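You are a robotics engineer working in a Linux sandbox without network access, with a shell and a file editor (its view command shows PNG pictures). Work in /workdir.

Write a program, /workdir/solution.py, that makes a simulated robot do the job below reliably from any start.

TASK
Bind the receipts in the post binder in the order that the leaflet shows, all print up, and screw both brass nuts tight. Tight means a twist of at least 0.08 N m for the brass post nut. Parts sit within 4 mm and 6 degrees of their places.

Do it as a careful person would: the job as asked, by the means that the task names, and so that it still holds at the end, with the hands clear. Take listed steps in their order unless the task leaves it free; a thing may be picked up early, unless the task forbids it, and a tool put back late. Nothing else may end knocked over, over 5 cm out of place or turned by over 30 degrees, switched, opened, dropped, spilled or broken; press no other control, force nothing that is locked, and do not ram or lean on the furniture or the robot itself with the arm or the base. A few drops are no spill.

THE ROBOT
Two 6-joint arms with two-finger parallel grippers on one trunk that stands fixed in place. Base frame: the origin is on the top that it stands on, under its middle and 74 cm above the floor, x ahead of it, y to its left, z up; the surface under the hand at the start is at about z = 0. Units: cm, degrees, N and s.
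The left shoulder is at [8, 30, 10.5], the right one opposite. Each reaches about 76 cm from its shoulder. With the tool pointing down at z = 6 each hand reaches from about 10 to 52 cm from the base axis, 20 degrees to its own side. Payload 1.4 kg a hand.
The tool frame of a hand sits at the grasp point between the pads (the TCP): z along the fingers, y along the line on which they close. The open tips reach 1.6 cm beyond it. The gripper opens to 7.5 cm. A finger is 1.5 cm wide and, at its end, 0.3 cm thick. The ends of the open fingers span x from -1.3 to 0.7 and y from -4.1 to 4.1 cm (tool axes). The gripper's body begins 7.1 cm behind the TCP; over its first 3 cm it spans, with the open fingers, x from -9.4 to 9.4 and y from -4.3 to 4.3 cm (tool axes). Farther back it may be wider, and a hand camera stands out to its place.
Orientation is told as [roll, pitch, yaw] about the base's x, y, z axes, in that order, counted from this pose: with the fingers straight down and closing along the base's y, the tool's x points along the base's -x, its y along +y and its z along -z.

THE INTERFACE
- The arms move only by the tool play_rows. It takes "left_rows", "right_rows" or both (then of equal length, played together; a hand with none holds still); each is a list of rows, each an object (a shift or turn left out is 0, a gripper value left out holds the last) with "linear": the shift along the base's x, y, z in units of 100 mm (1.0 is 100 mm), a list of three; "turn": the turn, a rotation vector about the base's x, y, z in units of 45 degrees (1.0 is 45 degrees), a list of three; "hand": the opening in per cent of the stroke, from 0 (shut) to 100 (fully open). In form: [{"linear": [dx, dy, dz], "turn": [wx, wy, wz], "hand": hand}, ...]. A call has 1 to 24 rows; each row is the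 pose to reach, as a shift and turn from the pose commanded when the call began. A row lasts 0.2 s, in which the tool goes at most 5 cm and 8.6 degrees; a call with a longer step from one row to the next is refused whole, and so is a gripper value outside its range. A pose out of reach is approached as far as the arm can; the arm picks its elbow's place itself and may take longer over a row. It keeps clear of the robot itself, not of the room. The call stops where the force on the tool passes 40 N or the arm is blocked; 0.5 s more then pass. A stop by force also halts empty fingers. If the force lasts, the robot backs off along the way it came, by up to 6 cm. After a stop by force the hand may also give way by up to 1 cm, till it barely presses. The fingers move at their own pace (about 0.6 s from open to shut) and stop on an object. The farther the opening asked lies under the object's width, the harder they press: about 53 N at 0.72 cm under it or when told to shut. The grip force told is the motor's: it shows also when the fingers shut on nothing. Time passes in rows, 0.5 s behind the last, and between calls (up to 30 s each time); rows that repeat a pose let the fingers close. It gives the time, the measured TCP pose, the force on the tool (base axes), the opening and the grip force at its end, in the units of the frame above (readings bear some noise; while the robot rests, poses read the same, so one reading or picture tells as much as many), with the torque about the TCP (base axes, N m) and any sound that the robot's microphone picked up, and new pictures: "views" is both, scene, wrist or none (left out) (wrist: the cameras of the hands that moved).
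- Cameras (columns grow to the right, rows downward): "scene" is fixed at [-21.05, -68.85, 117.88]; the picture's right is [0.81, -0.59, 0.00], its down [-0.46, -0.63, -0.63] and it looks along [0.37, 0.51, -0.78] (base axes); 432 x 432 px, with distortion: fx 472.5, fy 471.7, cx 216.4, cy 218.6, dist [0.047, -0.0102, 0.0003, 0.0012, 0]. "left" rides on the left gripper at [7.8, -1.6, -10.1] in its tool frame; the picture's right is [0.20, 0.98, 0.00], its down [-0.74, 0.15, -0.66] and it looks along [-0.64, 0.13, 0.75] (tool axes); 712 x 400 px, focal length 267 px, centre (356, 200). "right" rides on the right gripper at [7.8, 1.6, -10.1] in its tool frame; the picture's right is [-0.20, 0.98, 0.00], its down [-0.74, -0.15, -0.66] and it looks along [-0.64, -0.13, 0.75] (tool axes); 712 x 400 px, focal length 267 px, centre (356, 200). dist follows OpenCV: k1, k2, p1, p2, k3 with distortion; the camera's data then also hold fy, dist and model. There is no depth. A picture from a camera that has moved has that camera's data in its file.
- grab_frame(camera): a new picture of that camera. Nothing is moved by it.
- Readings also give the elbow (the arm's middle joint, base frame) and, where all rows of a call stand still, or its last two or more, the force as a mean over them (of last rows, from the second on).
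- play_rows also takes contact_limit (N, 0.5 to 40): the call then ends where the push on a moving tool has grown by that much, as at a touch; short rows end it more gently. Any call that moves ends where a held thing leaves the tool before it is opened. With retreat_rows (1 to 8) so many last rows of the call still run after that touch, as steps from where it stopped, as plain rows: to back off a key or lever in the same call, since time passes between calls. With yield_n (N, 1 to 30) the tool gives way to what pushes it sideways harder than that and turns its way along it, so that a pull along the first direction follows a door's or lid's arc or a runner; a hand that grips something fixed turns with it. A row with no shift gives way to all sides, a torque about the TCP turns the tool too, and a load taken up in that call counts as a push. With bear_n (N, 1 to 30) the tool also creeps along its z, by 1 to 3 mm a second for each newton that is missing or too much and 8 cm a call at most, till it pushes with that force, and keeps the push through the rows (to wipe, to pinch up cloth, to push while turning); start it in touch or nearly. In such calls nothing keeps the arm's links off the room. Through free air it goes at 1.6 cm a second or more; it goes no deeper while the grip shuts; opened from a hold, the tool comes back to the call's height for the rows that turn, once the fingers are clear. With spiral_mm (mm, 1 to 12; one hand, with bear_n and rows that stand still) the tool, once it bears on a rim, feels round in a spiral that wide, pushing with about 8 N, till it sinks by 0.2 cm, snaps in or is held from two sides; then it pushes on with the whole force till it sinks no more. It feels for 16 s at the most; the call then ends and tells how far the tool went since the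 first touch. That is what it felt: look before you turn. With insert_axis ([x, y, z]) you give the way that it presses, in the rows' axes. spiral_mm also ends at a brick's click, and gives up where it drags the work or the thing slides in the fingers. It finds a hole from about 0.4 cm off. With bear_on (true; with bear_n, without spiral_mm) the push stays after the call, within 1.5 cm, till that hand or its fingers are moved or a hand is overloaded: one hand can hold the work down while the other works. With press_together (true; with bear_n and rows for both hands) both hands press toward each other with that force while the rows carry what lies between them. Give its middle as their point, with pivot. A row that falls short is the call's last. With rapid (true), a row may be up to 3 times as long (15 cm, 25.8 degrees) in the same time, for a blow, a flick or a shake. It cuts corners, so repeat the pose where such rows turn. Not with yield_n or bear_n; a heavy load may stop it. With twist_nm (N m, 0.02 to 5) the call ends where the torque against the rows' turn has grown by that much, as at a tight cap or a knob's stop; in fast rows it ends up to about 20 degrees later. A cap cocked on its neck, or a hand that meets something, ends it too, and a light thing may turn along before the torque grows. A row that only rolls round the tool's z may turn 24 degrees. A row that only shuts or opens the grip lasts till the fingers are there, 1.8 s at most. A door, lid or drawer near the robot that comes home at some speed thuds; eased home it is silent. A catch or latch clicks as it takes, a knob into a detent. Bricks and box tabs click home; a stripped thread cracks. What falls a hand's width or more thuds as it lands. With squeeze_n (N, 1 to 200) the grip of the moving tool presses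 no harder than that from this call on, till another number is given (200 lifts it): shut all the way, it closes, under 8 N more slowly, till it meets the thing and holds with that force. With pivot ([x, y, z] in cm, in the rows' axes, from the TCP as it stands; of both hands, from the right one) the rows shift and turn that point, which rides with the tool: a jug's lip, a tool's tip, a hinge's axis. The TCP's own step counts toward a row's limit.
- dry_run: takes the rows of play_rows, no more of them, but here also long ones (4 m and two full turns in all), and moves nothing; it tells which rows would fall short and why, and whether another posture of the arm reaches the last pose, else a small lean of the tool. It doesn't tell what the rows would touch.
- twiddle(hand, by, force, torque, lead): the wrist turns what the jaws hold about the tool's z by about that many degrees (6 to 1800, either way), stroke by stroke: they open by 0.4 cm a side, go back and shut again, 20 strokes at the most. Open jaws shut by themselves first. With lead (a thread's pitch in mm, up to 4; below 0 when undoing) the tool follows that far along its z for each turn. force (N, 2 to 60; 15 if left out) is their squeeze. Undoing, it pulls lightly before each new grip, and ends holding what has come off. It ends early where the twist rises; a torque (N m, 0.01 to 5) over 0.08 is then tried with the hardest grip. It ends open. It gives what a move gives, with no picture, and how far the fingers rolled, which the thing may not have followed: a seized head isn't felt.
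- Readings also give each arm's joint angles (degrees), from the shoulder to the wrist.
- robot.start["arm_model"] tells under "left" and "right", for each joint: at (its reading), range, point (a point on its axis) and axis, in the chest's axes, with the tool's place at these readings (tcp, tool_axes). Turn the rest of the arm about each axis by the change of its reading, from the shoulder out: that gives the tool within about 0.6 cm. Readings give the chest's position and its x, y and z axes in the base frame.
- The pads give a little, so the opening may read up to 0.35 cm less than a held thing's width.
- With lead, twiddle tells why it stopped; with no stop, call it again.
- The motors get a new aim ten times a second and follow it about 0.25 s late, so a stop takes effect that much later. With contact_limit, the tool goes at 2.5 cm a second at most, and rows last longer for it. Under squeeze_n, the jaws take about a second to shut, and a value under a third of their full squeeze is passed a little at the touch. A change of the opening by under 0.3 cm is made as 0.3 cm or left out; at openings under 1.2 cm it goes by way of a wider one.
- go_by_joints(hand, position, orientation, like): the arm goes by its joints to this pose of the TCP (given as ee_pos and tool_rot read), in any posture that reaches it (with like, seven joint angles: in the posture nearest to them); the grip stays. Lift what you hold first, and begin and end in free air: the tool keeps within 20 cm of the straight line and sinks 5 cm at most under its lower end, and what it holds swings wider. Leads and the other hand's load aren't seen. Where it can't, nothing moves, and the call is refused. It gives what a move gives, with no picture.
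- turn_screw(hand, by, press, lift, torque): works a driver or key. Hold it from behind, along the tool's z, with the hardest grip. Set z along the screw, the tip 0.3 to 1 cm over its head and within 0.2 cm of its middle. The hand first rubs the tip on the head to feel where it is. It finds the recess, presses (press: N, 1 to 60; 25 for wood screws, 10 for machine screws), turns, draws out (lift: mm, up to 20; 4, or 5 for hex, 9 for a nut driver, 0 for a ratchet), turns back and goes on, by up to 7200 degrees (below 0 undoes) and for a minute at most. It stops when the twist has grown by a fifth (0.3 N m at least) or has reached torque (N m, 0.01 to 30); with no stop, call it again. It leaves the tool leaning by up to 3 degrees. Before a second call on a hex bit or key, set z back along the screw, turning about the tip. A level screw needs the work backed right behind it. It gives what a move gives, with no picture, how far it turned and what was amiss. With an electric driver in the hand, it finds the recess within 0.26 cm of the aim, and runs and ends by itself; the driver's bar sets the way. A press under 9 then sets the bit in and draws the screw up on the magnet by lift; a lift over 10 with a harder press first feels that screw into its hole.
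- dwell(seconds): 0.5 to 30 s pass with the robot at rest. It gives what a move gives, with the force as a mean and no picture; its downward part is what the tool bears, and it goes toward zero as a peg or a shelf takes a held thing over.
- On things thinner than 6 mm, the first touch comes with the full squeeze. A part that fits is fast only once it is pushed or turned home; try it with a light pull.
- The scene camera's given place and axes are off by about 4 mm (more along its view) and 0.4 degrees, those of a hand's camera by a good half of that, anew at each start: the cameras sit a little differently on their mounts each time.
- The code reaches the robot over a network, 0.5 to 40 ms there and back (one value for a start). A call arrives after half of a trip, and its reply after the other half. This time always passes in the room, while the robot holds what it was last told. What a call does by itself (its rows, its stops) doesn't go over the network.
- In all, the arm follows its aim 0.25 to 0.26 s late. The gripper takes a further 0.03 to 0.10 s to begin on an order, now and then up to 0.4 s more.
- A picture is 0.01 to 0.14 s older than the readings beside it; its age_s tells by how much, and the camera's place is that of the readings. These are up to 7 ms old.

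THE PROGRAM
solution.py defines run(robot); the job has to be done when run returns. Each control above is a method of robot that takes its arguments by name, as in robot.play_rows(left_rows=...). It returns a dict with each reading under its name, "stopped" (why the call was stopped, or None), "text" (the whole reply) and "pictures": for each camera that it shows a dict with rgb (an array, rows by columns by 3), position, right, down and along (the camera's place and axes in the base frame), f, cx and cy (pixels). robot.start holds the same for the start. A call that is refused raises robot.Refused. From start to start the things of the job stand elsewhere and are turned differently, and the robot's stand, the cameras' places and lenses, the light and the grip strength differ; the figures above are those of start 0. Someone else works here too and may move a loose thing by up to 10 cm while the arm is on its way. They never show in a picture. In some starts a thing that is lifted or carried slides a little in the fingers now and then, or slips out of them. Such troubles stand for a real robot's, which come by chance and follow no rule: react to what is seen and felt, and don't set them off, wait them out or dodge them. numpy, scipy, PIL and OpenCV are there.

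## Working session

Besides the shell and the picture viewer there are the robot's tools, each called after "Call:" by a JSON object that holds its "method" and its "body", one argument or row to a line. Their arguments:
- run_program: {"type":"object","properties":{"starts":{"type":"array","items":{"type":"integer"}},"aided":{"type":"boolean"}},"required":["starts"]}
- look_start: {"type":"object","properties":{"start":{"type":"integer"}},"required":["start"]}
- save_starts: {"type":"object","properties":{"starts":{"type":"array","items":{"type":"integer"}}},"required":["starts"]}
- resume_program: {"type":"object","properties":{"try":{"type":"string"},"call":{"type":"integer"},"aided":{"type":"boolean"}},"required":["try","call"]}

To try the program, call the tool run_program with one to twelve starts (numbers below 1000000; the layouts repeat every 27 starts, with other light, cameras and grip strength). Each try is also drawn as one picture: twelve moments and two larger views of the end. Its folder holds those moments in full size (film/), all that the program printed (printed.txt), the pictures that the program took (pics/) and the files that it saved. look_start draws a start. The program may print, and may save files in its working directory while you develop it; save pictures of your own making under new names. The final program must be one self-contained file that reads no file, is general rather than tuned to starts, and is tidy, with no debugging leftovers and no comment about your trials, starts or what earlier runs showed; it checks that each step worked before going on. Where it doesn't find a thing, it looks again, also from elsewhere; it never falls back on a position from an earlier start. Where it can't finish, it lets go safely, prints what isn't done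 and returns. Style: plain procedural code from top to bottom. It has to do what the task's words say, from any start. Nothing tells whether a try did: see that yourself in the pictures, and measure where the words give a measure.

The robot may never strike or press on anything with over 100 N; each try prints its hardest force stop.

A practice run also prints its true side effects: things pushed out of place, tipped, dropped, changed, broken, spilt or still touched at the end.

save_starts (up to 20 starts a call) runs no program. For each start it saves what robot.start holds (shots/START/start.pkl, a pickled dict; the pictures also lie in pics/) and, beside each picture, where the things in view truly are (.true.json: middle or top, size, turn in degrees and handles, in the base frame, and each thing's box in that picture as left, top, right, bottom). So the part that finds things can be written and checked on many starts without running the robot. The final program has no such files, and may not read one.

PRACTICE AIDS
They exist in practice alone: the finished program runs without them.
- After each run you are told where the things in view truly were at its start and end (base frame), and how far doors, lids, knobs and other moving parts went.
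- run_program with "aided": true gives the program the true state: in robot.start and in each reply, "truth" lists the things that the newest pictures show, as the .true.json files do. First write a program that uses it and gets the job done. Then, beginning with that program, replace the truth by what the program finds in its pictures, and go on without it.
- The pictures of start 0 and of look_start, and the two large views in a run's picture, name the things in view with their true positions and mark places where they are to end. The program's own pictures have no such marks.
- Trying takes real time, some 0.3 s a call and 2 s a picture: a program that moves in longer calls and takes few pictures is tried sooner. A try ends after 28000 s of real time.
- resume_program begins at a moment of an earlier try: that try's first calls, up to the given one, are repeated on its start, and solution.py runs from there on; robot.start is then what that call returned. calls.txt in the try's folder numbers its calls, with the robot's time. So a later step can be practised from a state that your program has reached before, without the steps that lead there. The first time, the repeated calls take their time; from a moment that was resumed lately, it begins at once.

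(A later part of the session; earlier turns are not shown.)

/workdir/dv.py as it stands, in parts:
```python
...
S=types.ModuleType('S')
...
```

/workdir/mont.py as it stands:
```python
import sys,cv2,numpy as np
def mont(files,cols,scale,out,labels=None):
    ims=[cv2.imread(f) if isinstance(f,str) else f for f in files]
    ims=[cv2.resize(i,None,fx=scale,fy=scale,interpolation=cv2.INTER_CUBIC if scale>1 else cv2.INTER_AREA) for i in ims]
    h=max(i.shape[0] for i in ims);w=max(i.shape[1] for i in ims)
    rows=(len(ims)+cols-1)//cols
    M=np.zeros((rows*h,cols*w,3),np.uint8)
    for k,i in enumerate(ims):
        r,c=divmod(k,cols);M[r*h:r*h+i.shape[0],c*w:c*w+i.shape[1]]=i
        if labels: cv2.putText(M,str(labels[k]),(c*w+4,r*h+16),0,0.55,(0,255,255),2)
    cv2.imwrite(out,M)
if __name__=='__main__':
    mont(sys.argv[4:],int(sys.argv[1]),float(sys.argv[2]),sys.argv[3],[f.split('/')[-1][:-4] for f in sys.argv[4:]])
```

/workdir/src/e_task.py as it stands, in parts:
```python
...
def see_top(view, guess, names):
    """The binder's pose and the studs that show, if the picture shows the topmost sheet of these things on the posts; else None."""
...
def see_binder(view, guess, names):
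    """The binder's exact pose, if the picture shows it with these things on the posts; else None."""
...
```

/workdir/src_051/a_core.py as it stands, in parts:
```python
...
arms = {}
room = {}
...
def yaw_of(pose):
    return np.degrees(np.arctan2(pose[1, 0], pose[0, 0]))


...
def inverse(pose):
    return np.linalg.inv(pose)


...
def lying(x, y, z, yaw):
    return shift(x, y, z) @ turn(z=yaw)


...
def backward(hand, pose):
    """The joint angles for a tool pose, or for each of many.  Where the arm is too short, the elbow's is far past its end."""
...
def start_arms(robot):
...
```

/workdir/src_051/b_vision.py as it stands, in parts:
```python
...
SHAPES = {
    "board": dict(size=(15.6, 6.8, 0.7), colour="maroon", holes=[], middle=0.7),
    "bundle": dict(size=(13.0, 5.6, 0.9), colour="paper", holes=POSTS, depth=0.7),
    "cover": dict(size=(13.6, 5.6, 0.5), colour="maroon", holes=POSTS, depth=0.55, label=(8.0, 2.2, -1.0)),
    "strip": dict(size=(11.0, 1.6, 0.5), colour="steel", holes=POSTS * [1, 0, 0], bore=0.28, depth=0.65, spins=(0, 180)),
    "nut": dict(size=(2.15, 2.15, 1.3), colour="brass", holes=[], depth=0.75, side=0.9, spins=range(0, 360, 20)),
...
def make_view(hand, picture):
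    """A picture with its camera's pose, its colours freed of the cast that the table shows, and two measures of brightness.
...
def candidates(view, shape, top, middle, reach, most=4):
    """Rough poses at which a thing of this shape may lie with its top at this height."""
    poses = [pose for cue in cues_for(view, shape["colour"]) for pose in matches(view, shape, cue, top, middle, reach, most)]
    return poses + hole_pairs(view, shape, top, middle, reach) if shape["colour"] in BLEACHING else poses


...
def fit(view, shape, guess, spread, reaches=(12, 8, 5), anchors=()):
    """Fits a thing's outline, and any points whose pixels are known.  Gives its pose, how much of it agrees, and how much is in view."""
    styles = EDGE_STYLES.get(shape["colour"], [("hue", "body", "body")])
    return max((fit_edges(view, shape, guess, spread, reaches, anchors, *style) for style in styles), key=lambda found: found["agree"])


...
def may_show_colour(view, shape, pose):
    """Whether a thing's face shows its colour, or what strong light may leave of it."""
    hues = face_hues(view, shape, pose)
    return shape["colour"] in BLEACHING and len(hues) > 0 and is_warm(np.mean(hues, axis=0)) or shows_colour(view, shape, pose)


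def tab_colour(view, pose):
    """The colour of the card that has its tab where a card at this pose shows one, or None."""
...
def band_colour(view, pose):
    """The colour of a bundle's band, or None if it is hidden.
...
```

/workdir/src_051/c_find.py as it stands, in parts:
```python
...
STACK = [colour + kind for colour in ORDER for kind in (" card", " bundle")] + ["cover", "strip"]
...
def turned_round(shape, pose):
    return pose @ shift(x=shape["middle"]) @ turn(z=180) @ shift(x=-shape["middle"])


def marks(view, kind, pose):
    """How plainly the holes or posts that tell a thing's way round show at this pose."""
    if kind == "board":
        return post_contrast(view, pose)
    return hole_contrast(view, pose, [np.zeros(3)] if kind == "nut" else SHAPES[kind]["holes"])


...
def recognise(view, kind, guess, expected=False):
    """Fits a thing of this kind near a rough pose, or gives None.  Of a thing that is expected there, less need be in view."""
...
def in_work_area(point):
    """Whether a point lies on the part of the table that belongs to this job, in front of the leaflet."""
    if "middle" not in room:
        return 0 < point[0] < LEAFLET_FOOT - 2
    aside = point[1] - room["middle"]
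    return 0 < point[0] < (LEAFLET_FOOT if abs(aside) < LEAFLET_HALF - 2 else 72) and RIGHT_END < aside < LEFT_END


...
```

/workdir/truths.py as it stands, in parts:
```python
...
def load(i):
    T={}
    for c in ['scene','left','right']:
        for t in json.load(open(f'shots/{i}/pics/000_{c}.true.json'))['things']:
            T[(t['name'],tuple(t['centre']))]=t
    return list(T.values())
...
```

```bash
cd /workdir && cat r5.py; cat mk; sed -n 1,186p src/c_find.py
```

```text
def rebuild(robot, count):
    R = Spy(robot); start_arms(R)
    room.update({"moved": set(STACK[:count]), "rests": {}, "clutter": [], "lost at": {}, "hints": [], "failed": [], "vain searches": [], "turns": dict.fromkeys(NUTS, 0.0)})
    for hand in SIDE:
        r = R.last
        r = R.go_by_joints(hand=hand, position=r[hand + '_ee_pos'], orientation=r[hand + '_tool_rot']) if 0 else r
        set_fingers(hand, 7.5); set_fingers(hand, 7.5)
        learn_mount(hand, R.grab_frame(camera=hand)['pictures'][hand])
        # the commanded pose is not known after a resume: a row far out of reach is not wanted, so read the miss instead
    bound[:] = STACK[:count]
    return R
def run(robot):
    try:
        R = rebuild(robot, 7); name = 'red bundle'
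        room['middle'] = 7.4; things['board'] = lying(32.3, 7.4, BOARD_TOP, -90); things[name] = lying(15.1, -1.0, 0.9, 102)
        for _ in range(12):
            if name not in bound: attempt(bind, name)
        say(bound[-1])
    except Exception: say(traceback.format_exc()); raise
    finally: pickle.dump(LOG, open('log.pkl', 'wb')); say('end')
#!/bin/bash
cd /workdir; cat src/[a-e]_*.py dev.py "$@" > solution.py; python3 -m py_compile solution.py


# ---------------------------------------------------------------- finding things

STACK = [colour + kind for colour in ORDER for kind in (" card", " bundle")] + ["cover", "strip"]
NUTS = ["first nut", "second nut"]
METAL_KINDS = ("nut", "strip")

things = {}  # the poses of the loose things whose places are known, and of the board
bound = []  # the things that are on the posts, from the bottom up
tight = []  # the nuts that are screwed tight


def kind_of(name):
    return name if name in SHAPES else name.split()[-1]


def shape_of(name):
    return SHAPES[kind_of(name)]


def lying_heights(kind):
    """The heights at which a thing's top may be, the likelier first."""
    height = SHAPES[kind]["size"][2]
    return [height] if kind in ("board", "bundle", "nut") else [height + REST_TOP, height]


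def turned_round(shape, pose):
    return pose @ shift(x=shape["middle"]) @ turn(z=180) @ shift(x=-shape["middle"])


def marks(view, kind, pose):
    """How plainly the holes or posts that tell a thing's way round show at this pose."""
    if kind == "board":
        return post_contrast(view, pose)
    return hole_contrast(view, pose, [np.zeros(3)] if kind == "nut" else SHAPES[kind]["holes"])


def looks_right(view, kind, pose, expected):
    """Whether what a fitted outline encloses looks like a thing of this kind, and not like another of that size."""
    shape = SHAPES[kind]
    if kind in METAL_KINDS:
        hue = disc_mean(view, view["hue"], pose, (0, 0, 0), 0.7)
        return kind == "strip" or hue is None or hue[1] < 0.1
    if kind == "board" and bears_label(view, pose):
        return False
    if kind == "bundle" and not expected and (len(face_hues(view, shape, pose)) < 2 or tab_colour(view, pose) in BLEACHING):
        return False
    if shape["colour"] in BLEACHING:
        tab = tab_colour(view, pose)
        if tab or expected:
            return tab in (None, shape["colour"]) and may_show_colour(view, shape, pose)
    return shows_colour(view, shape, pose)


def recognise(view, kind, guess, expected=False):
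    """Fits a thing of this kind near a rough pose, or gives None.  Of a thing that is expected there, less need be in view."""
    shape = SHAPES[kind]
    painted = kind not in METAL_KINDS
    if painted and not may_show_colour(view, shape, guess):
        return None
    spread = {"nut": [1, 1, 0.2, 1, 1, 0.1], "strip": [1, 1, 0.7, 1, 3, 5]}.get(kind, [1, 1, 1, 4, 4, 5])
    found = fit(view, shape, guess, spread)
    if shape["colour"] in BLEACHING:
        found = max(found, fit(view, shape, guess, spread, ()), key=lambda one: one["agree"])
    other = turned_round(shape, found["pose"])
    if painted and marks(view, kind, other) > max(marks(view, kind, found["pose"]), 0.4):
        found = fit(view, shape, other, spread, (4,))
    plain = marks(view, kind, found["pose"])
    if found["seen"] < (0.45 if expected else 0.6) or plain < (0.25 if expected else 0.4):
        return None
    if found["agree"] < (0.65 if plain > 1 and kind != "board" else 0.78):
        return None
    return found if looks_right(view, kind, found["pose"], expected) else None


def in_work_area(point):
    """Whether a point lies on the part of the table that belongs to this job, in front of the leaflet."""
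    if "middle" not in room:
        return 0 < point[0] < LEAFLET_FOOT - 2
    aside = point[1] - room["middle"]
    return 0 < point[0] < (LEAFLET_FOOT if abs(aside) < LEAFLET_HALF - 2 else 72) and RIGHT_END < aside < LEFT_END


def is_taken(pose, name=None):
    """Whether another thing is known to lie at this pose."""
    return any(apart(pose, place) < (2.0 if other in NUTS else 3.0) for other, place in things.items() if other != name)


def by_elimination(pose):
    """Which bundle one with a bleached band has to be, if only one is missing and no other can have been moved to this pose."""
    bundles = [name for name in STACK if kind_of(name) == "bundle"]
    left = [name for name in bundles if name in missing()]
    rivals = [things[name] for name in bundles if name in things and name.split()[0] in BLEACHING]
    certain = len(left) == 1 and left[0].split()[0] in BLEACHING and all(apart(rival, pose) > 12 for rival in rivals)
    return left[0] if certain and not is_taken(pose) else None


def name_for(view, kind, found):
    """Which of the job's things a sighting is, or None."""
    if kind == "bundle":
        colour = band_colour(view, found["pose"])
        if colour == "pale":
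            return by_elimination(found["pose"])
        return colour and colour + " bundle"
    if kind == "nut":
        return None if is_taken(found["pose"]) else next((name for name in NUTS if name in missing()), None)
    return kind


def may_be(view, found, name):
    """Whether a bundle's band does not speak against this name."""
    colour = name.split()[0]
    return band_colour(view, found["pose"]) in (None, colour, "pale" if colour in BLEACHING else None)


def lose(name, place):
    things.pop(name, None)
    room["lost at"][name] = place[:2, 3]


def missing():
    return [name for name in ["board"] + STACK + NUTS if name not in things and name not in bound]


def enter(name, pose):
    """Notes a thing's place, and forgets the sightings that this one shows to have been mistaken."""
    if name == "board":
        room["middle"] = pose[1, 3]
        mistaken = [other for other, place in things.items() if not in_work_area(place[:3, 3]) or apart(place, pose) < 4]
    else:
        mistaken = [other for other, place in things.items() if kind_of(other) == "bundle" and name not in NUTS and apart(place, pose) < 4]
    for other in mistaken:
        del things[other]
        room["rests"].pop(other, None)
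    things[name] = pose
    if pose[2, 3] > REST_TOP and name not in room["moved"]:
        room["rests"].setdefault(name, pose)


def take_stock(view):
    """Notes where those things lie that the picture shows and whose places are not known.

    Where one seems to lie, it notes a hint: the kind, the point, the place to look at for it, and how promising that is."""
    middle = view["pose"][:3, 3] + 22 * view["pose"][:3, 2]
    for kind in dict.fromkeys(kind_of(name) for name in missing()):
        top = lying_heights(kind)[0]
        for guess in candidates(view, SHAPES[kind], top, middle, 26, 2 if "card" in kind else 5):
            if not in_work_area(guess[:3, 3]) or "board" in things and apart(guess, things["board"]) < 4:
                continue
            found = recognise(view, kind, guess)
            if found is None:
                if kind not in METAL_KINDS and shows_colour(view, SHAPES[kind], guess):
                    room["hints"].append((kind, guess[:3, 3], guess[:2, 3], 35))
                continue
            name = name_for(view, kind, found)
            if name is None and kind == "bundle":
                point = found["pose"][:3, 3]
                across = turn(z=bearing_of(nearest_hand(point), point)[0])[:2, 1]
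                room["hints"] += [(kind, point, point[:2] + aside * across, 60 - abs(aside)) for aside in (0, -11, 11, -20, 20)]
            if name not in missing():
                continue
            if kind not in METAL_KINDS and name not in room["moved"]:
                learn_offsets(view, found, top)
            enter(name, levelled(found["pose"], top))


def find_again(view, name, radius):
    """The pose of a thing that the picture shows near where it was last seen, or None."""
    kind, last = kind_of(name), things[name]
    top = last[2, 3]
    for guess in [last] + sorted(candidates(view, SHAPES[kind], top, last[:3, 3], radius), key=lambda pose: apart(pose, last)):
        if kind != "nut" and abs(wrap(yaw_of(guess) - yaw_of(last))) > 90:
            guess = turned_round(SHAPES[kind], guess)
        expected = apart(guess, last) < 3.5
        found = recognise(view, kind, guess, expected)
        if found is not None and kind == "nut":
            return levelled(found["pose"], top)
        if found is None or is_taken(found["pose"], name):
            continue
        if kind == "bundle" and not (may_be(view, found, name) if expected else name_for(view, kind, found) == name):
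            continue
        top = min(lying_heights(kind), key=lambda height: abs(height - found["pose"][2, 3]) - 0.5 * (abs(height - top) < 0.5))
        learn_offsets(view, found, top)
        return levelled(found["pose"], found["pose"][2, 3])
    return None
```

```bash
cd /workdir && cat runs/051_start699/printed.txt; ls runs/051_start699/pics | grep png | awk -F_ '{printf "%s%s ", $1, substr($2,1,1)}' | cut -c1-3000; cat picseq.py
```

```text
orange card - the orange card is not to be found
orange card - the orange card is not to be found
orange bundle - the binder is not to be seen
orange bundle - the binder is not to be seen
orange bundle - the binder is not to be seen
orange bundle - the binder is not to be seen
orange bundle - the binder is not to be seen
yellow bundle - a move was stopped
yellow bundle - a move was stopped
yellow bundle - a move was stopped
yellow bundle - a move was stopped
yellow bundle - a move was stopped
strip - the holes do not find the studs
strip - the holes do not find the studs
strip - the holes do not find the studs
The receipts are bound and both nuts are tight.
000l 000r 000s 010l 014r 017r 019r 022r 024r 028l 032r 035r 037r 040r 044l 047l 049l 052l 054l 057l 060l 063l 067l 071l 076l 078l 083l 087l 096r 099r 1000r 1003l 1006r 1009r 1016r 1018r 1021l 1024r 1026r 1028r 1030r 1033l 1036r 103r 1042r 1044r 1046r 1048r 1050r 1053r 1057r 1061r 1063r 1070r 1074r 107r 1080l 1083l 1088l 1090l 1094l 1098l 1101l 1104l 1110l 1112l 1118l 111r 1122l 1126l 1130l 1134l 1138l 1142l 1146l 1150l 1163l 1166l 1171l 1173l 1178l 1182l 1186l 118r 1190l 1195l 1199l 1203l 1207l 1211l 1227l 122r 1230l 1235l 1237l 1242l 1246l 1250l 1255l 1260l 1264l 1268l 1272l 1276l 1292l 1295l 1299l 129l 1302l 1308l 1312l 1316l 1320l 1324l 1329l 1339l 133l 1346r 1349r 1353r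 137l 1403l 1409l 140l 1416l 1422l 1424l 1437l 1440l 1443l 1451l 1459l 1468l 146l 1476l 1484l 1492l 1500l 1509l 1517l 1524l 152l 1530l 1539r 1542r 1545r 1549r 1551r 1567r 156l 1572l 1575l 1583l 1591l 1599l 159l 1608l 1617l 1625l 162l 1633l 1641l 1649l 1655l 165l 1662l 167l 171l 173l 176l 184l 186l 190l 192l 195l 197l 201l 203l 205l 207l 210l 212l 215r 219l 222r 224r 228l 231r 234l 237l 239r 242l 244l 246l 249r 251r 253l 255l 258r 262l 265r 267r 270l 274r 276r 278r 280r 288l 290l 293l 295l 298l 300l 304l 306l 308l 310l 312l 315r 319l 322r 324r 327l 330r 333r 336l 338l 341r 344l 348r 351l 354r 356r 359l 361l 364r 368l 371r 374l 377r 380l 384r 387l 390r 397l 400l 403l 406l 408l 411l 413l 416l 422l 424l 427l 430l 433l 435l 438l 444l 446l 449l 451l 454l 457l 460l 466l 468l 471l 473l 476l 478l 481l 488l 490l 493l 495l 498l 500l 503l 510r 513r 518r 527l 529l 532l 536l 539l 544l 547l 551l 558l 564l 570l 577l 581l 585l 589l 591l 594l 600l 609l 613l 617l 620l 625l 629l 635r 640r 644r 647r 652r 656r 662l 665l 669l 672l 676l 680l 709l 715l 720l 753l 760l 764l 768l 774l 778l 783l 786l 792l 841l 847l 851l 853l 858l 862l 866r 868r 870r 872r 874r 877r 879r 881r 884l 887r 890l 893l 896r 898l 900l 903r 906l 908l 911r 914l 916l 918l 920l 923r 927l 936r 938r 940r 942r 948r 950r 954l 956l 958l 961r 964l 967r 969r 971r 973r 980r 982r 985l 988r 991l 994r 996r 998r 
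import sys,glob,os
from PIL import Image,ImageDraw
r=sys.argv[1];lo,hi=int(sys.argv[2]),int(sys.argv[3]);st=int(sys.argv[4]) if len(sys.argv)>4 else 1
ps=sorted([f for f in glob.glob('runs/'+r+'/pics/*.png') if 'scene' not in f and lo<=int(os.path.basename(f).split('_')[0])<=hi],key=lambda f:int(os.path.basename(f).split('_')[0]))[::st]
W,H=320,180;C=5
im=Image.new('RGB',(W*C,H*((len(ps)+C-1)//C)))
for i,p in enumerate(ps):
    t=Image.open(p).convert('RGB').resize((W,H),Image.LANCZOS);ImageDraw.Draw(t).text((4,4),os.path.basename(p),fill=(0,255,255))
    im.paste(t,(i%C*W,i//C*H))
im.save('v/a.png');print(len(ps))
```

```bash
cd /workdir && cat /tmp/bash_jobs.1000/4dba55e987e5/stdout | cut -c1-330; python3 picseq.py 051_start699 129 300 2
```

```text
green card elsewhere 91 0 []
green bundle elsewhere 44 0 []
orange card elsewhere 35 0 []
orange bundle elsewhere 48 0 []
blue card elsewhere 33 0 []
blue bundle elsewhere 29 0 []
red card elsewhere 36 0 []
red bundle elsewhere 34 0 []
yellow card elsewhere 44 0 []
yellow bundle elsewhere 44 0 []
cover elsewhere 64 0 []
strip elsewhere 101 0 []
strip lost 83 53 [('033_start218', 366), ('033_start222', 372), ('033_start222', 383), ('033_start222', 408), ('033_start222', 412), ('033_start222', 420), ('033_start222', 433), ('033_start222', 439)]
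first nut elsewhere 70 0 []
second nut elsewhere 860 4 [('033_start240', 501), ('034_start296', 456), ('036_start297', 432), ('037_start307', 447)]
29
```

View /workdir/v/a.png

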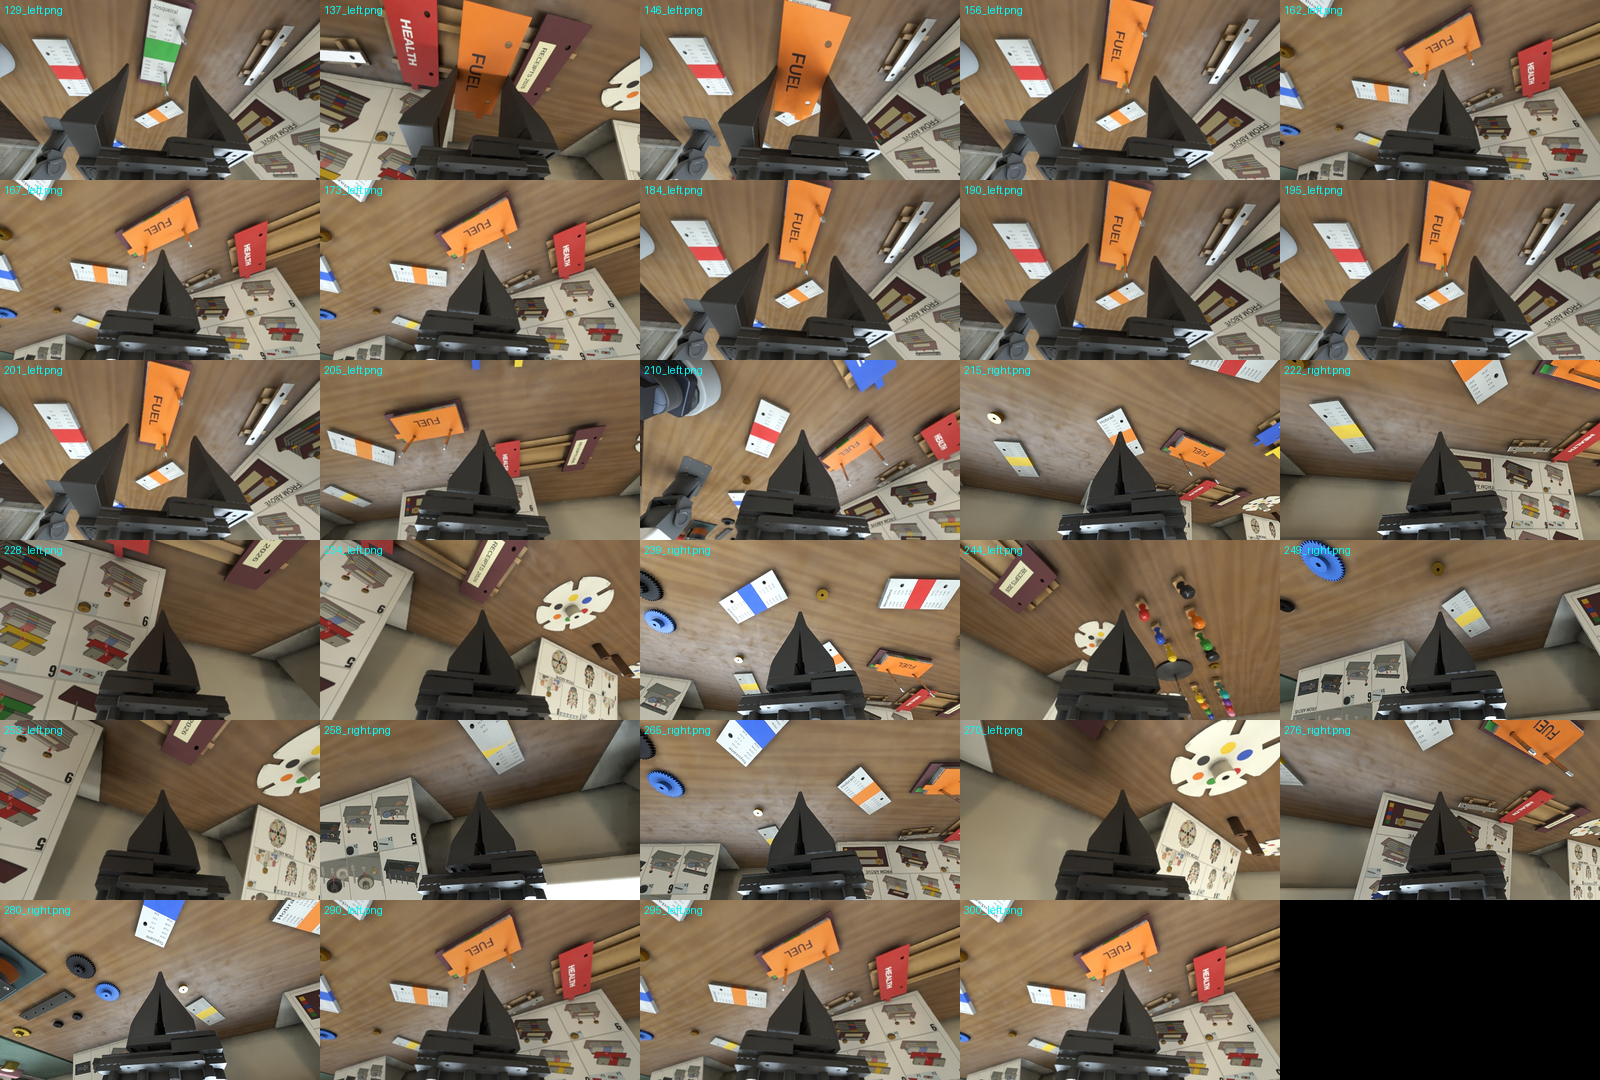

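```bash
cd /workdir && python3 - <<'EOF'
import cv2,numpy as np
ims=[]
for n in (129,156,184,201):
    im=cv2.imread('runs/051_start699/pics/%d_left.png'%n)[0:240,260:480]
    ims.append(cv2.resize(im,None,fx=2,fy=2,interpolation=cv2.INTER_CUBIC))
cv2.imwrite('v/a.png',np.hstack(ims))
EOF
sed -n 1,258p src/a_core.py
```

```text
"""Binds the receipts in the post binder.  Units: cm, degrees, N.  Poses are 4 x 4 matrices."""
import itertools

import cv2
import numpy as np
from scipy.spatial.transform import Rotation

# ---------------------------------------------------------------- the robot

SIDE = {"left": 1, "right": -1}
DOWN = np.diag([-1.0, 1.0, -1.0, 1.0])
LIMITS = np.array([[-148, 173], [-88, 118], [2, 175], [-88, 88], [2, 178], [-118, 118]], float)
LAG = np.array([0.3, 1.0, 1.0, 0.8, 0.85, 0.9])  # how far friction keeps a joint behind its command
SLACK = np.array([0.25, 0.08, 0.08, 0.15, 0.3, 0.2])  # play between a motor and its link
RUN_UP = np.array([1.0, 1.5, 2.0, -2.1, 2.5, 2.0])  # joint steps that together lower the tool about straight
FINGER_END = 1.6
FINGER_MIDDLE = -0.2

arms = {}
room = {}


class Trouble(Exception):
    """A step did not work."""


# ---------------------------------------------------------------- geometry

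def shift(x=0.0, y=0.0, z=0.0):
    pose = np.eye(4)
    pose[:3, 3] = x, y, z
    return pose


def turn(x=0.0, y=0.0, z=0.0):
    pose = np.eye(4)
    pose[:3, :3] = cv2.Rodrigues(np.radians([x, y, z]))[0]
    return pose


def nudge(step):
    return shift(*step[:3]) @ turn(*step[3:])


def turn_of(pose):
    return Rotation.from_matrix(pose[:3, :3]).as_rotvec(degrees=True)


def yaw_of(pose):
    return np.degrees(np.arctan2(pose[1, 0], pose[0, 0]))


def wrap(angle):
    return (angle + 180) % 360 - 180


def inverse(pose):
    return np.linalg.inv(pose)


def carry(pose, points):
    return np.asarray(points) @ pose[:3, :3].T + pose[:3, 3]


def carry_each(poses, points):
    return np.asarray(points) @ poses[..., :3, :3].swapaxes(-1, -2) + poses[..., None, :3, 3]


def apart(first, second):
    """How far two poses are from each other, seen from above."""
    return np.linalg.norm((first - second)[..., :2, 3], axis=-1)


def lying(x, y, z, yaw):
    return shift(x, y, z) @ turn(z=yaw)


def levelled(pose, z):
    return lying(pose[0, 3], pose[1, 3], z, yaw_of(pose))


def slopes(function, at, step=1e-3):
    """The value of a vector function and its Jacobian."""
    value = function(at)
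    return value, np.stack([(function(at + step * unit) - value) / step for unit in np.eye(len(at))], axis=-1)


# ---------------------------------------------------------------- kinematics

def links(hand, q):
    """The frames of the elbow, the wrist's pitch joint and the tool."""
    side = SIDE[hand]
    elbow = shift(6, 30 * side, 10.5) @ turn(z=-side * q[0]) @ shift(x=2) @ turn(y=q[1]) @ shift(z=26.4)
    wrist = elbow @ turn(y=q[2]) @ shift(-6, 0, 24.5) @ turn(y=q[3])
    tool = wrist @ shift(z=7.4) @ turn(x=-side * (q[4] - 90)) @ turn(z=-side * q[5]) @ shift(4.4, 0, 16.63)
    return elbow, wrist, tool


def forward(hand, q):
    return links(hand, q)[2]


def backward(hand, pose):
    """The joint angles for a tool pose, or for each of many.  Where the arm is too short, the elbow's is far past its end."""
    side = SIDE[hand]
    x, y, z = (pose[..., :3, :] @ [-4.4, 0, -16.63, 1] - [6, 30 * side, 10.5]).T
    ahead, left, up = (pose[..., row, :3].T for row in range(3))
    swing = np.arctan2(y, x)
    radial, across = ahead * np.cos(swing) + left * np.sin(swing), left * np.cos(swing) - ahead * np.sin(swing)
    sideways, pitch = np.arcsin(np.clip(-across[2], -1, 1)), np.arctan2(radial[2], up[2]) % (2 * np.pi)
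    out, rise = np.hypot(x, y) - 2 - 7.4 * np.sin(pitch), z - 7.4 * np.cos(pitch)
    upper, fore = 26.4, np.hypot(6, 24.5)
    cosine = (out ** 2 + rise ** 2 - upper ** 2 - fore ** 2) / (2 * upper * fore)
    bend = np.arccos(np.clip(cosine, -1, 1)) - (cosine > 1)
    shoulder = np.arctan2(out, rise) - np.arctan2(fore * np.sin(bend), upper + fore * cosine)
    elbow = bend + np.arctan2(6, 24.5)
    sine, cosine = np.sin(pitch), np.cos(pitch)
    roll = np.arctan2(across[0] * np.cos(sideways) + (radial[0] * sine + up[0] * cosine) * np.sin(sideways), radial[0] * cosine - up[0] * sine)
    return np.degrees([-side * swing, shoulder, elbow, pitch - shoulder - elbow, np.pi / 2 - side * sideways, -side * roll]).T


def tool_pose(hand):
    """Where the tool truly is: its readings with the offsets that the pictures have shown."""
    return forward(hand, arms[hand]["q"] + arms[hand]["offset"])


def joints_for(hand, pose):
    """The joint readings at which the tool is truly at this pose."""
    return backward(hand, pose) - arms[hand]["offset"]


def leeway(q):
    """How many degrees the joints are from their ends, and the elbow from being straight."""
    return np.minimum(np.minimum(q - LIMITS[:, 0], LIMITS[:, 1] - q).min(axis=-1), (q[..., 2] - 22) / 3)


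# ---------------------------------------------------------------- moving

def read_pose(reply, hand):
    pose = shift(*reply[hand + "_ee_pos"])
    pose[:3, :3] = Rotation.from_euler("xyz", reply[hand + "_tool_rot"], degrees=True).as_matrix()
    return pose @ DOWN


def take_readings(reply):
    for hand, arm in arms.items():
        arm["q"] = backward(hand, read_pose(reply, hand))
        arm["width"], arm["squeeze"] = reply[hand + "_gripper_width"], reply[hand + "_grasp_force"]


def start_arms(robot):
    room["robot"] = robot
    for hand, side in SIDE.items():
        mount = shift(7.81, -1.61 * side, -10.09)
        mount[:3, :3] = [[0.2030 * side, -0.7386, -0.6428], [0.9792, 0.1531 * side, 0.1332 * side], [0, -0.6565, 0.7543]]
        arms[hand] = dict(aim=read_pose(robot.start, hand), bias=np.zeros(6), offset=np.zeros(6),
                          doubt=np.eye(6) * 2.0 ** 2, mount=mount, cast=np.zeros(2), holds=None)
    take_readings(robot.start)
    for arm in arms.values():
        arm["seen_at"] = arm["q"]


def row_to(hand, aim):
    last = arms[hand]["aim"]
    return {"linear": ((aim - last)[:3, 3] / 10).tolist(), "turn": (turn_of(aim @ inverse(last)) / 45).tolist()}


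def play(hand, commands, opening=None, again=True, **options):
    """Sends the joint commands as rows; once more if a force from before stops the very first.  False if they were cut short."""
    arm = arms[hand]
    aims = [arm["aim"]]
    for command in commands:
        first, last = aims[-1], forward(hand, np.clip(command, LIMITS[:, 0] + 0.7, LIMITS[:, 1] - 0.7))
        way, rotation = last[:3, 3] - first[:3, 3], turn_of(last @ inverse(first))
        count = int(max(np.linalg.norm(way) / 4.9, np.linalg.norm(rotation) / 8.4)) + 1
        for part in np.arange(1, count + 1) / count:
            aims.append(turn(*rotation * part) @ first)
            aims[-1][:3, 3] = first[:3, 3] + way * part
    for begin in range(1, len(aims), 24):
        fingers = {} if opening is None else {"hand": float(np.clip(opening / 7.5 * 100, 0, 100))}
        rows = [dict(row_to(hand, aim), **fingers) for aim in aims[begin:begin + 24]]
        reply = room["robot"].play_rows(**{hand + "_rows": rows}, **options)
        take_readings(reply)
        arm["aim"], arm["stopped by"] = aims[begin:begin + 24][-1], reply["stopped"] or ""
        if reply["stopped"] or "out of reach" in reply["text"]:
            arm["aim"] = read_pose(reply, hand)
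            at_once = begin == 1 and "in row 1 " in arm["stopped by"] and "force" in arm["stopped by"]
            return again and at_once and play(hand, commands, opening, False, **options)
    return True


def follow(hand, path, opening=None, **options):
    """Moves through joint readings, with each joint's command ahead by what its friction takes."""
    arm = arms[hand]
    last, push, commands = arm["q"], np.zeros(6), []
    for q in path:
        moves = np.abs(q - last) > 0.12
        push, last = np.where(moves, np.sign(q - last), push), np.where(moves, q, last)
        commands.append(q + arm["bias"] + push * LAG)
    return play(hand, commands + commands[-1:], opening, **options)


def joint_line(hand, first, last):
    """Steps from one set of joint angles to another, slow at both ends."""
    a, b = forward(hand, first), forward(hand, last)
    size = max(np.linalg.norm((a - b)[:3, 3]) / 3.0, np.abs(last - first).max() / 5.5)
    count = int(size + min(size, 1.0)) + 1
    parts = np.arange(1, count + 1) / count
    return [first + (last - first) * part for part in (parts + parts ** 2 * (3 - 2 * parts)) / 2]


def reaching(hand, pose):
    q = joints_for(hand, pose)
    if leeway(q) < -2:
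        raise Trouble("a pose is out of reach")
    return q


def slide(hand, pose, opening=None, step=1.5):
    """Takes the tool straight to a pose near by."""
    first = tool_pose(hand)
    way, rotation = pose[:3, 3] - first[:3, 3], turn_of(pose @ inverse(first))
    count = int(max(np.linalg.norm(way), np.linalg.norm(rotation) / 3) / step) + 1
    path = []
    for part in np.arange(1, count + 1) / count:
        between = turn(*rotation * part) @ first
        between[:3, 3] = first[:3, 3] + way * part
        path.append(reaching(hand, between))
    if not follow(hand, path, opening):
        raise Trouble("a move was stopped")


def approach(hand, q, opening=None, learn=0.5):
    """Comes down on these joint readings with every joint going the same way as always, which takes up its play."""
    arm = arms[hand]
    lag = np.sign(RUN_UP) * LAG
    run_up = [q - RUN_UP - lag] * 3 + [q + lag - RUN_UP * left for left in (1, 0.65, 0.35, 0.15, 0, 0, 0)]
    if not play(hand, [command + arm["bias"] for command in run_up], opening):
        raise Trouble("a move was stopped")
    arm["bias"] = np.clip(arm["bias"] + learn * (q - arm["q"]), -1.5, 1.5)


def shoulder_turn(hand, q, depth):
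    """The turn of the shoulder alone that lowers the tool by so much."""
    unit = np.eye(6)[1]
    return unit * depth / (forward(hand, q) - forward(hand, q + unit))[2, 3]


def dip(hand, depth):
    """Lowers the tool by the shoulder alone, so that the other joints stay where friction holds them."""
    arm = arms[hand]
    change = shoulder_turn(hand, arm["q"], depth)
    change += np.sign(change) * LAG
    play(hand, [arm["q"] + arm["bias"] + change * part for part in (0.2, 0.4, 0.6, 0.8, 1, 1)])


def set_fingers(hand, opening, squeeze=200):
    play(hand, [backward(hand, arms[hand]["aim"])], opening, squeeze_n=squeeze)
```

View /workdir/v/a.png

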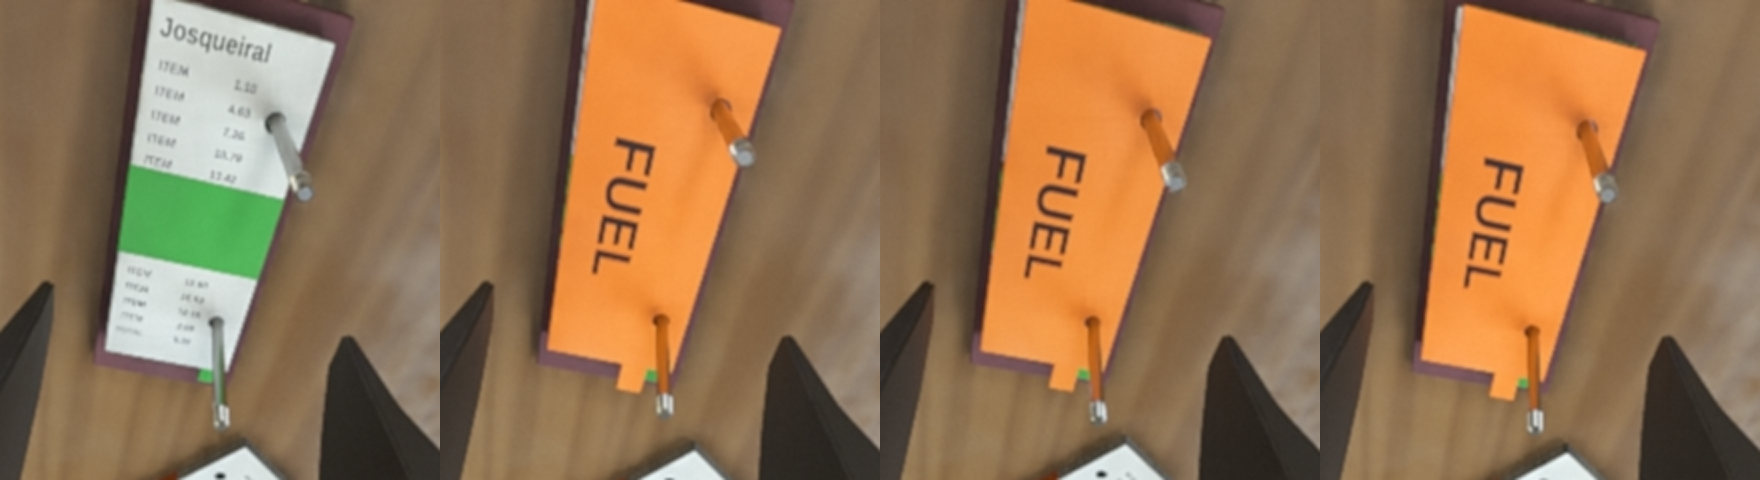

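```bash
cd /workdir && cat > fv.py <<'EOF'
# views from the pictures of a final-build run (pose from the picture's own data)
from dv import *
S.start_arms(types.SimpleNamespace(start=pickle.load(open('/workdir/shots/0/start.pkl','rb'))))
def view_of(run,n,width=7.5):
    f=glob.glob('/workdir/runs/%s/pics/%03d_*.png'%(run,n))[0];hand='left' if 'left' in f else 'right'
    pic=json.load(open(f[:-4]+'.json'));pic['rgb']=cv2.imread(f)[...,::-1]
    cam=np.eye(4);cam[:3,:3]=np.array([pic['right'],pic['down'],pic['along']]).T;cam[:3,3]=pic['position']
    a=S.arms[hand];a['q']=S.backward(hand,cam@S.inverse(a['mount']));a['width']=width;a['offset']=np.zeros(6);a['doubt']=np.eye(6)*4
    v=S.make_view(hand,pic);v['raw']=pic['rgb'];return v
EOF
cat > t83.py <<'EOF'
from fv import *
def nt(*a):
    if a[0]=='stud': print('   stud',a[2],'%.2f'%a[3])
    if a[0]=='top': print('   top',a[1],'%.2f %.2f'%(a[2]['agree'],a[2]['seen']),a[2]['pose'][:3,3],S.yaw_of(a[2]['pose']))
S.note=nt
for n in (156,159,184,186,201,304):
    v=view_of('051_start699',n);print(n)
    b=None
    for yaw in (90,-90):
        b,st=S.see_top(v,S.lying(32,7,0.7,-90),S.STACK[:3]);break
    if b is not None:
        print('  again');b2=S.see_binder(v,b,S.STACK[:3]);print('  ->',b2 is not None)
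EOF
python3 t83.py 2>&1 | head -70
```

```text
156
   stud [-1.25 -3.25] 0.20
   stud [-0.75 -4.5 ] 0.23
   top orange card 0.89 0.90 [32.61  6.73  2.68] -89.13825346098216
  again
   stud [-0.25 -2.  ] 0.25
   stud [ 0.   -4.25] 0.27
   top orange card 0.94 0.90 [31.98  6.73  2.01] -89.1559440440016
  -> False
159
   stud [-1.5 -1.5] 0.17
   stud [ 0.25 -4.  ] 0.29
   top orange card 0.92 0.96 [32.6   6.42  2.62] -89.3890300135543
  again
   stud [-1.5  -0.75] 0.19
   stud [ 1. -4.] 0.29
   top orange card 0.91 0.96 [31.87  6.54  2.  ] -89.37610440115144
  -> False
184
   stud [-1.5  -1.25] 0.15
   stud [ 1.25 -3.  ] 0.26
   top orange card 0.93 0.94 [32.61  6.43  2.63] -89.3657348056466
  again
   stud [-1.   -0.75] 0.17
   stud [ 0.5 -4. ] 0.26
   top orange card 0.93 0.94 [31.84  6.59  2.  ] -89.35571763409634
  -> False
186
   stud [ 0.25 -3.25] 0.35
   stud [ 0.25 -0.25] 0.40
   top orange card 0.96 1.00 [32.73  6.66  2.25] -89.52252478410209
  again
   stud [-0.25 -2.5 ] 0.40
   stud [0. 0.] 0.40
   top orange card 0.96 1.00 [31.62  7.83  1.98] -89.64925641433092
  -> True
201
   stud [-1.25 -0.75] 0.24
   stud [ 0. -4.] 0.31
   top orange card 0.94 0.99 [32.62  6.44  2.59] -89.51942051765505
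  again
   stud [ 0.   -0.25] 0.26
   stud [ 1. -4.] 0.32
   top orange card 0.93 0.99 [31.62  6.72  2.  ] -89.49046960282561
  -> False
304
   stud [-1.75  2.25] 0.20
   stud [ 1.  -3.5] 0.23
   top orange card 0.93 1.00 [32.55  6.41  2.55] -89.48874318950807
  again
   stud [ 0.5 -2. ] 0.21
   stud [ 1.75 -3.5 ] 0.21
   top orange card 0.92 1.00 [31.75  6.55  1.99] -89.50900791510718
  -> False
```

```bash
cd /workdir && python3 picseq.py 051_start699 905 1130 2
```

```text
35
```

View /workdir/v/a.png

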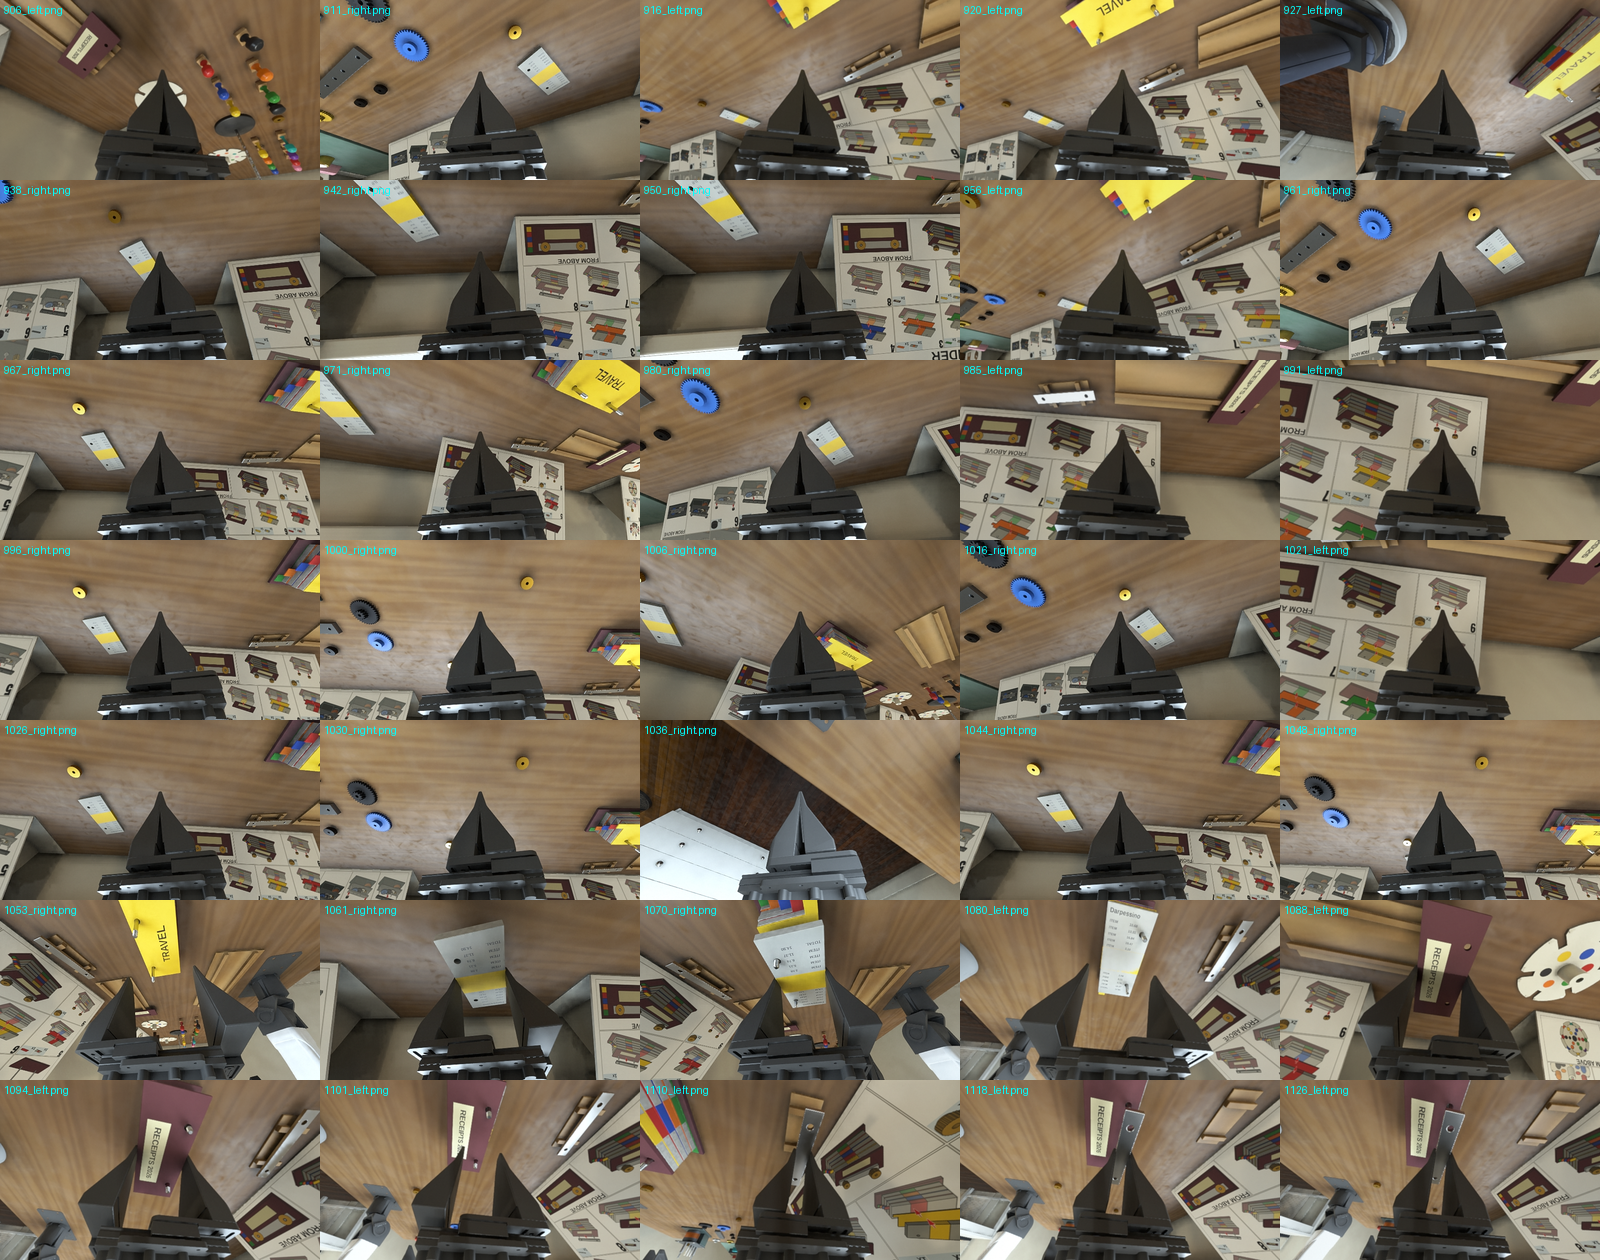

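```bash
cd /workdir && grep -n "def survey" -A62 src/d_plan.py; grep -n "def seek" -A16 src/d_plan.py; cat > t84.py <<'EOF'
from fv import *
S.room.update({"moved": set(), "rests": {}, "clutter": [], "lost at": {}, "hints": [], "failed": [], "vain searches": [],'middle':7})
for n in (868,870,872,874,877,879,881,896,898,903,908,911,938,961,967,980,996,1016,1026,1044,1046,1048,1050):
    v=view_of('051_start699',n,0)
    middle = v["pose"][:3, 3] + 22 * v["pose"][:3, 2]
    out=[]
    for g in S.candidates(v,S.SHAPES['bundle'],0.9,middle,26,5):
        if g[1,3]>-10 or not S.in_work_area(g[:3,3]): continue
        f=S.recognise(v,'bundle',g)
        f2=S.fit(v,S.SHAPES['bundle'],g,[1,1,1,4,4,5])
        out.append('%s %s %s col %s ag %.2f seen %.2f marks %.2f %.2f band %s tab %s'%(g[:2,3],f2['pose'][:3,3],f is not None,S.may_show_colour(v,S.SHAPES['bundle'],g),f2['agree'],f2['seen'],S.marks(v,'bundle',f2['pose']),S.marks(v,'bundle',S.turned_round(S.SHAPES['bundle'],f2['pose'])),S.band_colour(v,f2['pose']),S.tab_colour(v,f2['pose'])))
    print(n,*out,sep='\n    ')
EOF
python3 t84.py 2>&1 | cut -c1-170 | head -70
```

```text
182:def survey(wanted, most=30):
183-    """Looks over the table until it is known where these things are: first at promising places and at those not yet shown.
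184-
185-    After each search in vain, it looks from other places."""
186-    visited, views, stagger = [], [], np.array([(0, 0), (6, 6), (-6, -6)])[len(room["vain searches"]) % 3]
187-    for _ in range(most):
188-        sought = [name for name in missing() if name in wanted]
189-        if not sought:
190-            return
191-        grid = [np.array([x, room.get("middle", 0) + y]) for x in (16, 30, 45, 58) for y in range(-44, 45, 11)]
192-        places = [(place, 0) for place in grid if in_work_area(place)]
193-        places += [(room["lost at"][name], 50) for name in sought if name in room["lost at"]]
194-        places += [(place, promise) for kind, point, place, promise in room["hints"] if kind in map(kind_of, sought)
195-                   and all(gap_to(point[None], pose, name) > 0.5 for name, pose in things.items())]
196-        choices = []
197-        for place, promise in places:
198-            if all(np.linalg.norm(place - other) > 4.5 for other in visited):
199-                far = min(np.linalg.norm(place - likely_place(name)) for name in sought)
200-                choices.append((0.6 * far + 15 * sum(shows_place(view, place) for view in views) - promise, place))
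201-        if not choices:
202-            return
203-        visited.append(min(choices, key=lambda choice: choice[0])[1])
204-        room["hints"] = [hint for hint in room["hints"] if np.linalg.norm(hint[2] - visited[-1]) > 4.5]
205-        views.append(look_at(nearest_hand(visited[-1]), visited[-1] + stagger))
206-        take_stock(views[-1])
207-
208-
209-def seek(name):
210-    survey([name])
211-    if name not in things:
212-        room["vain searches"].append(name)
213-        raise Trouble("the " + name + " is not to be found")
214-
215-
216-# ---------------------------------------------------------------- choosing a grip
217-
218-LEANS = (0, 8, 16, 24, 32, 38, 42, -5, -10, -20)
219-RELAY = 16  # what laying a thing down on its way costs, in the units of strain
220-
221-
222-def opening_for(name):
223-    return min(shape_of(name)["size"][1] + 2.4, 7.5)
224-
225-
226-def grip_on(name, spin, lean, along=0.0):
227-    """The tool's pose in a thing's frame.  It leans about the line on which the fingers close."""
228-    depth = shape_of(name)["depth"] - (0 if name in NUTS else 0.75 * abs(np.sin(np.radians(lean))))
229-    return shift(along, 0, -depth) @ turn(z=spin) @ turn(y=-lean) @ DOWN @ shift(-FINGER_MIDDLE, 0, -FINGER_END)
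230-
231-
232-def spins_for(name):
233-    """The ways round in which the hand can take a thing, as far as they differ."""
234-    return (0, 180) if len(shape_of(name)["spins"]) == 1 else (0,)
235-
236-
237-def alike(name, poses):
238-    """For a pose, or for each of many, the poses in which a thing looks the same."""
239-    return poses[..., None, :, :] @ np.array([turn(z=spin) for spin in shape_of(name)["spins"]])
240-
241-
242-def strain(hand, name, poses, grip, lifts=(0, 3), at_binder=False, least=3.0, slack=0.0):
243-    """How awkward a thing is to hold with this grip at each of these poses and so far above them; infinite if it can't be."""
244-    tools, opening = poses @ grip, opening_for(name)
209:def seek(name):
210-    survey([name])
211-    if name not in things:
212-        room["vain searches"].append(name)
213-        raise Trouble("the " + name + " is not to be found")
214-
215-
216-# ---------------------------------------------------------------- choosing a grip
217-
218-LEANS = (0, 8, 16, 24, 32, 38, 42, -5, -10, -20)
219-RELAY = 16  # what laying a thing down on its way costs, in the units of strain
220-
221-
222-def opening_for(name):
223-    return min(shape_of(name)["size"][1] + 2.4, 7.5)
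224-
225-
868
    [ 59.35 -13.18] [ 60.4  -12.53   0.34] False col False ag 0.55 seen 0.69 marks 0.04 0.15 band pale tab None
870
872
874
877
879
    [ 45.81 -31.39] [ 46.73 -30.86   1.  ] False col True ag 0.41 seen 0.26 marks 0.00 0.06 band None tab None
    [ 45.81 -36.79] [ 44.82 -35.16   0.94] False col True ag 0.86 seen 0.30 marks 0.00 1.63 band None tab None
881
    [ 63.54 -12.91] [ 63.02 -13.03   1.11] False col True ag 0.39 seen 1.00 marks 0.04 0.04 band pale tab None
896
898
    [ 41.38 -13.67] [ 41.28 -13.85   1.18] False col False ag 0.12 seen 0.72 marks 0.03 0.00 band orange tab None
903
908
911
938
    [ 63.4  -12.72] [ 63.31 -12.32   0.85] False col True ag 0.44 seen 1.00 marks 0.03 0.51 band pale tab None
961
967
980
    [ 63.7  -13.15] [ 63.09 -13.04   0.97] False col True ag 0.40 seen 1.00 marks 0.06 0.03 band pale tab None
996
1016
    [ 63.94 -13.11] [ 63.18 -12.9    1.  ] False col True ag 0.43 seen 1.00 marks 0.06 0.04 band pale tab None
1026
1044
1046
1048
1050
    [ 44.22 -34.13] [ 44.49 -35.1    1.28] False col True ag 0.84 seen 0.50 marks 0.05 0.91 band orange tab None
    [ 50.97 -38.18] [ 51.24 -39.44  -2.54] False col False ag 0.39 seen 1.00 marks 0.01 0.02 band pale tab None
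    [ 49.17 -30.08] [ 49.36 -32.8   -2.69] False col False ag 0.33 seen 0.99 marks 0.02 0.03 band pale tab None
    [ 65.37 -12.98] [ 66.09 -12.09   0.66] False col True ag 0.28 seen 0.68 marks 0.04 0.23 band pale tab None
```

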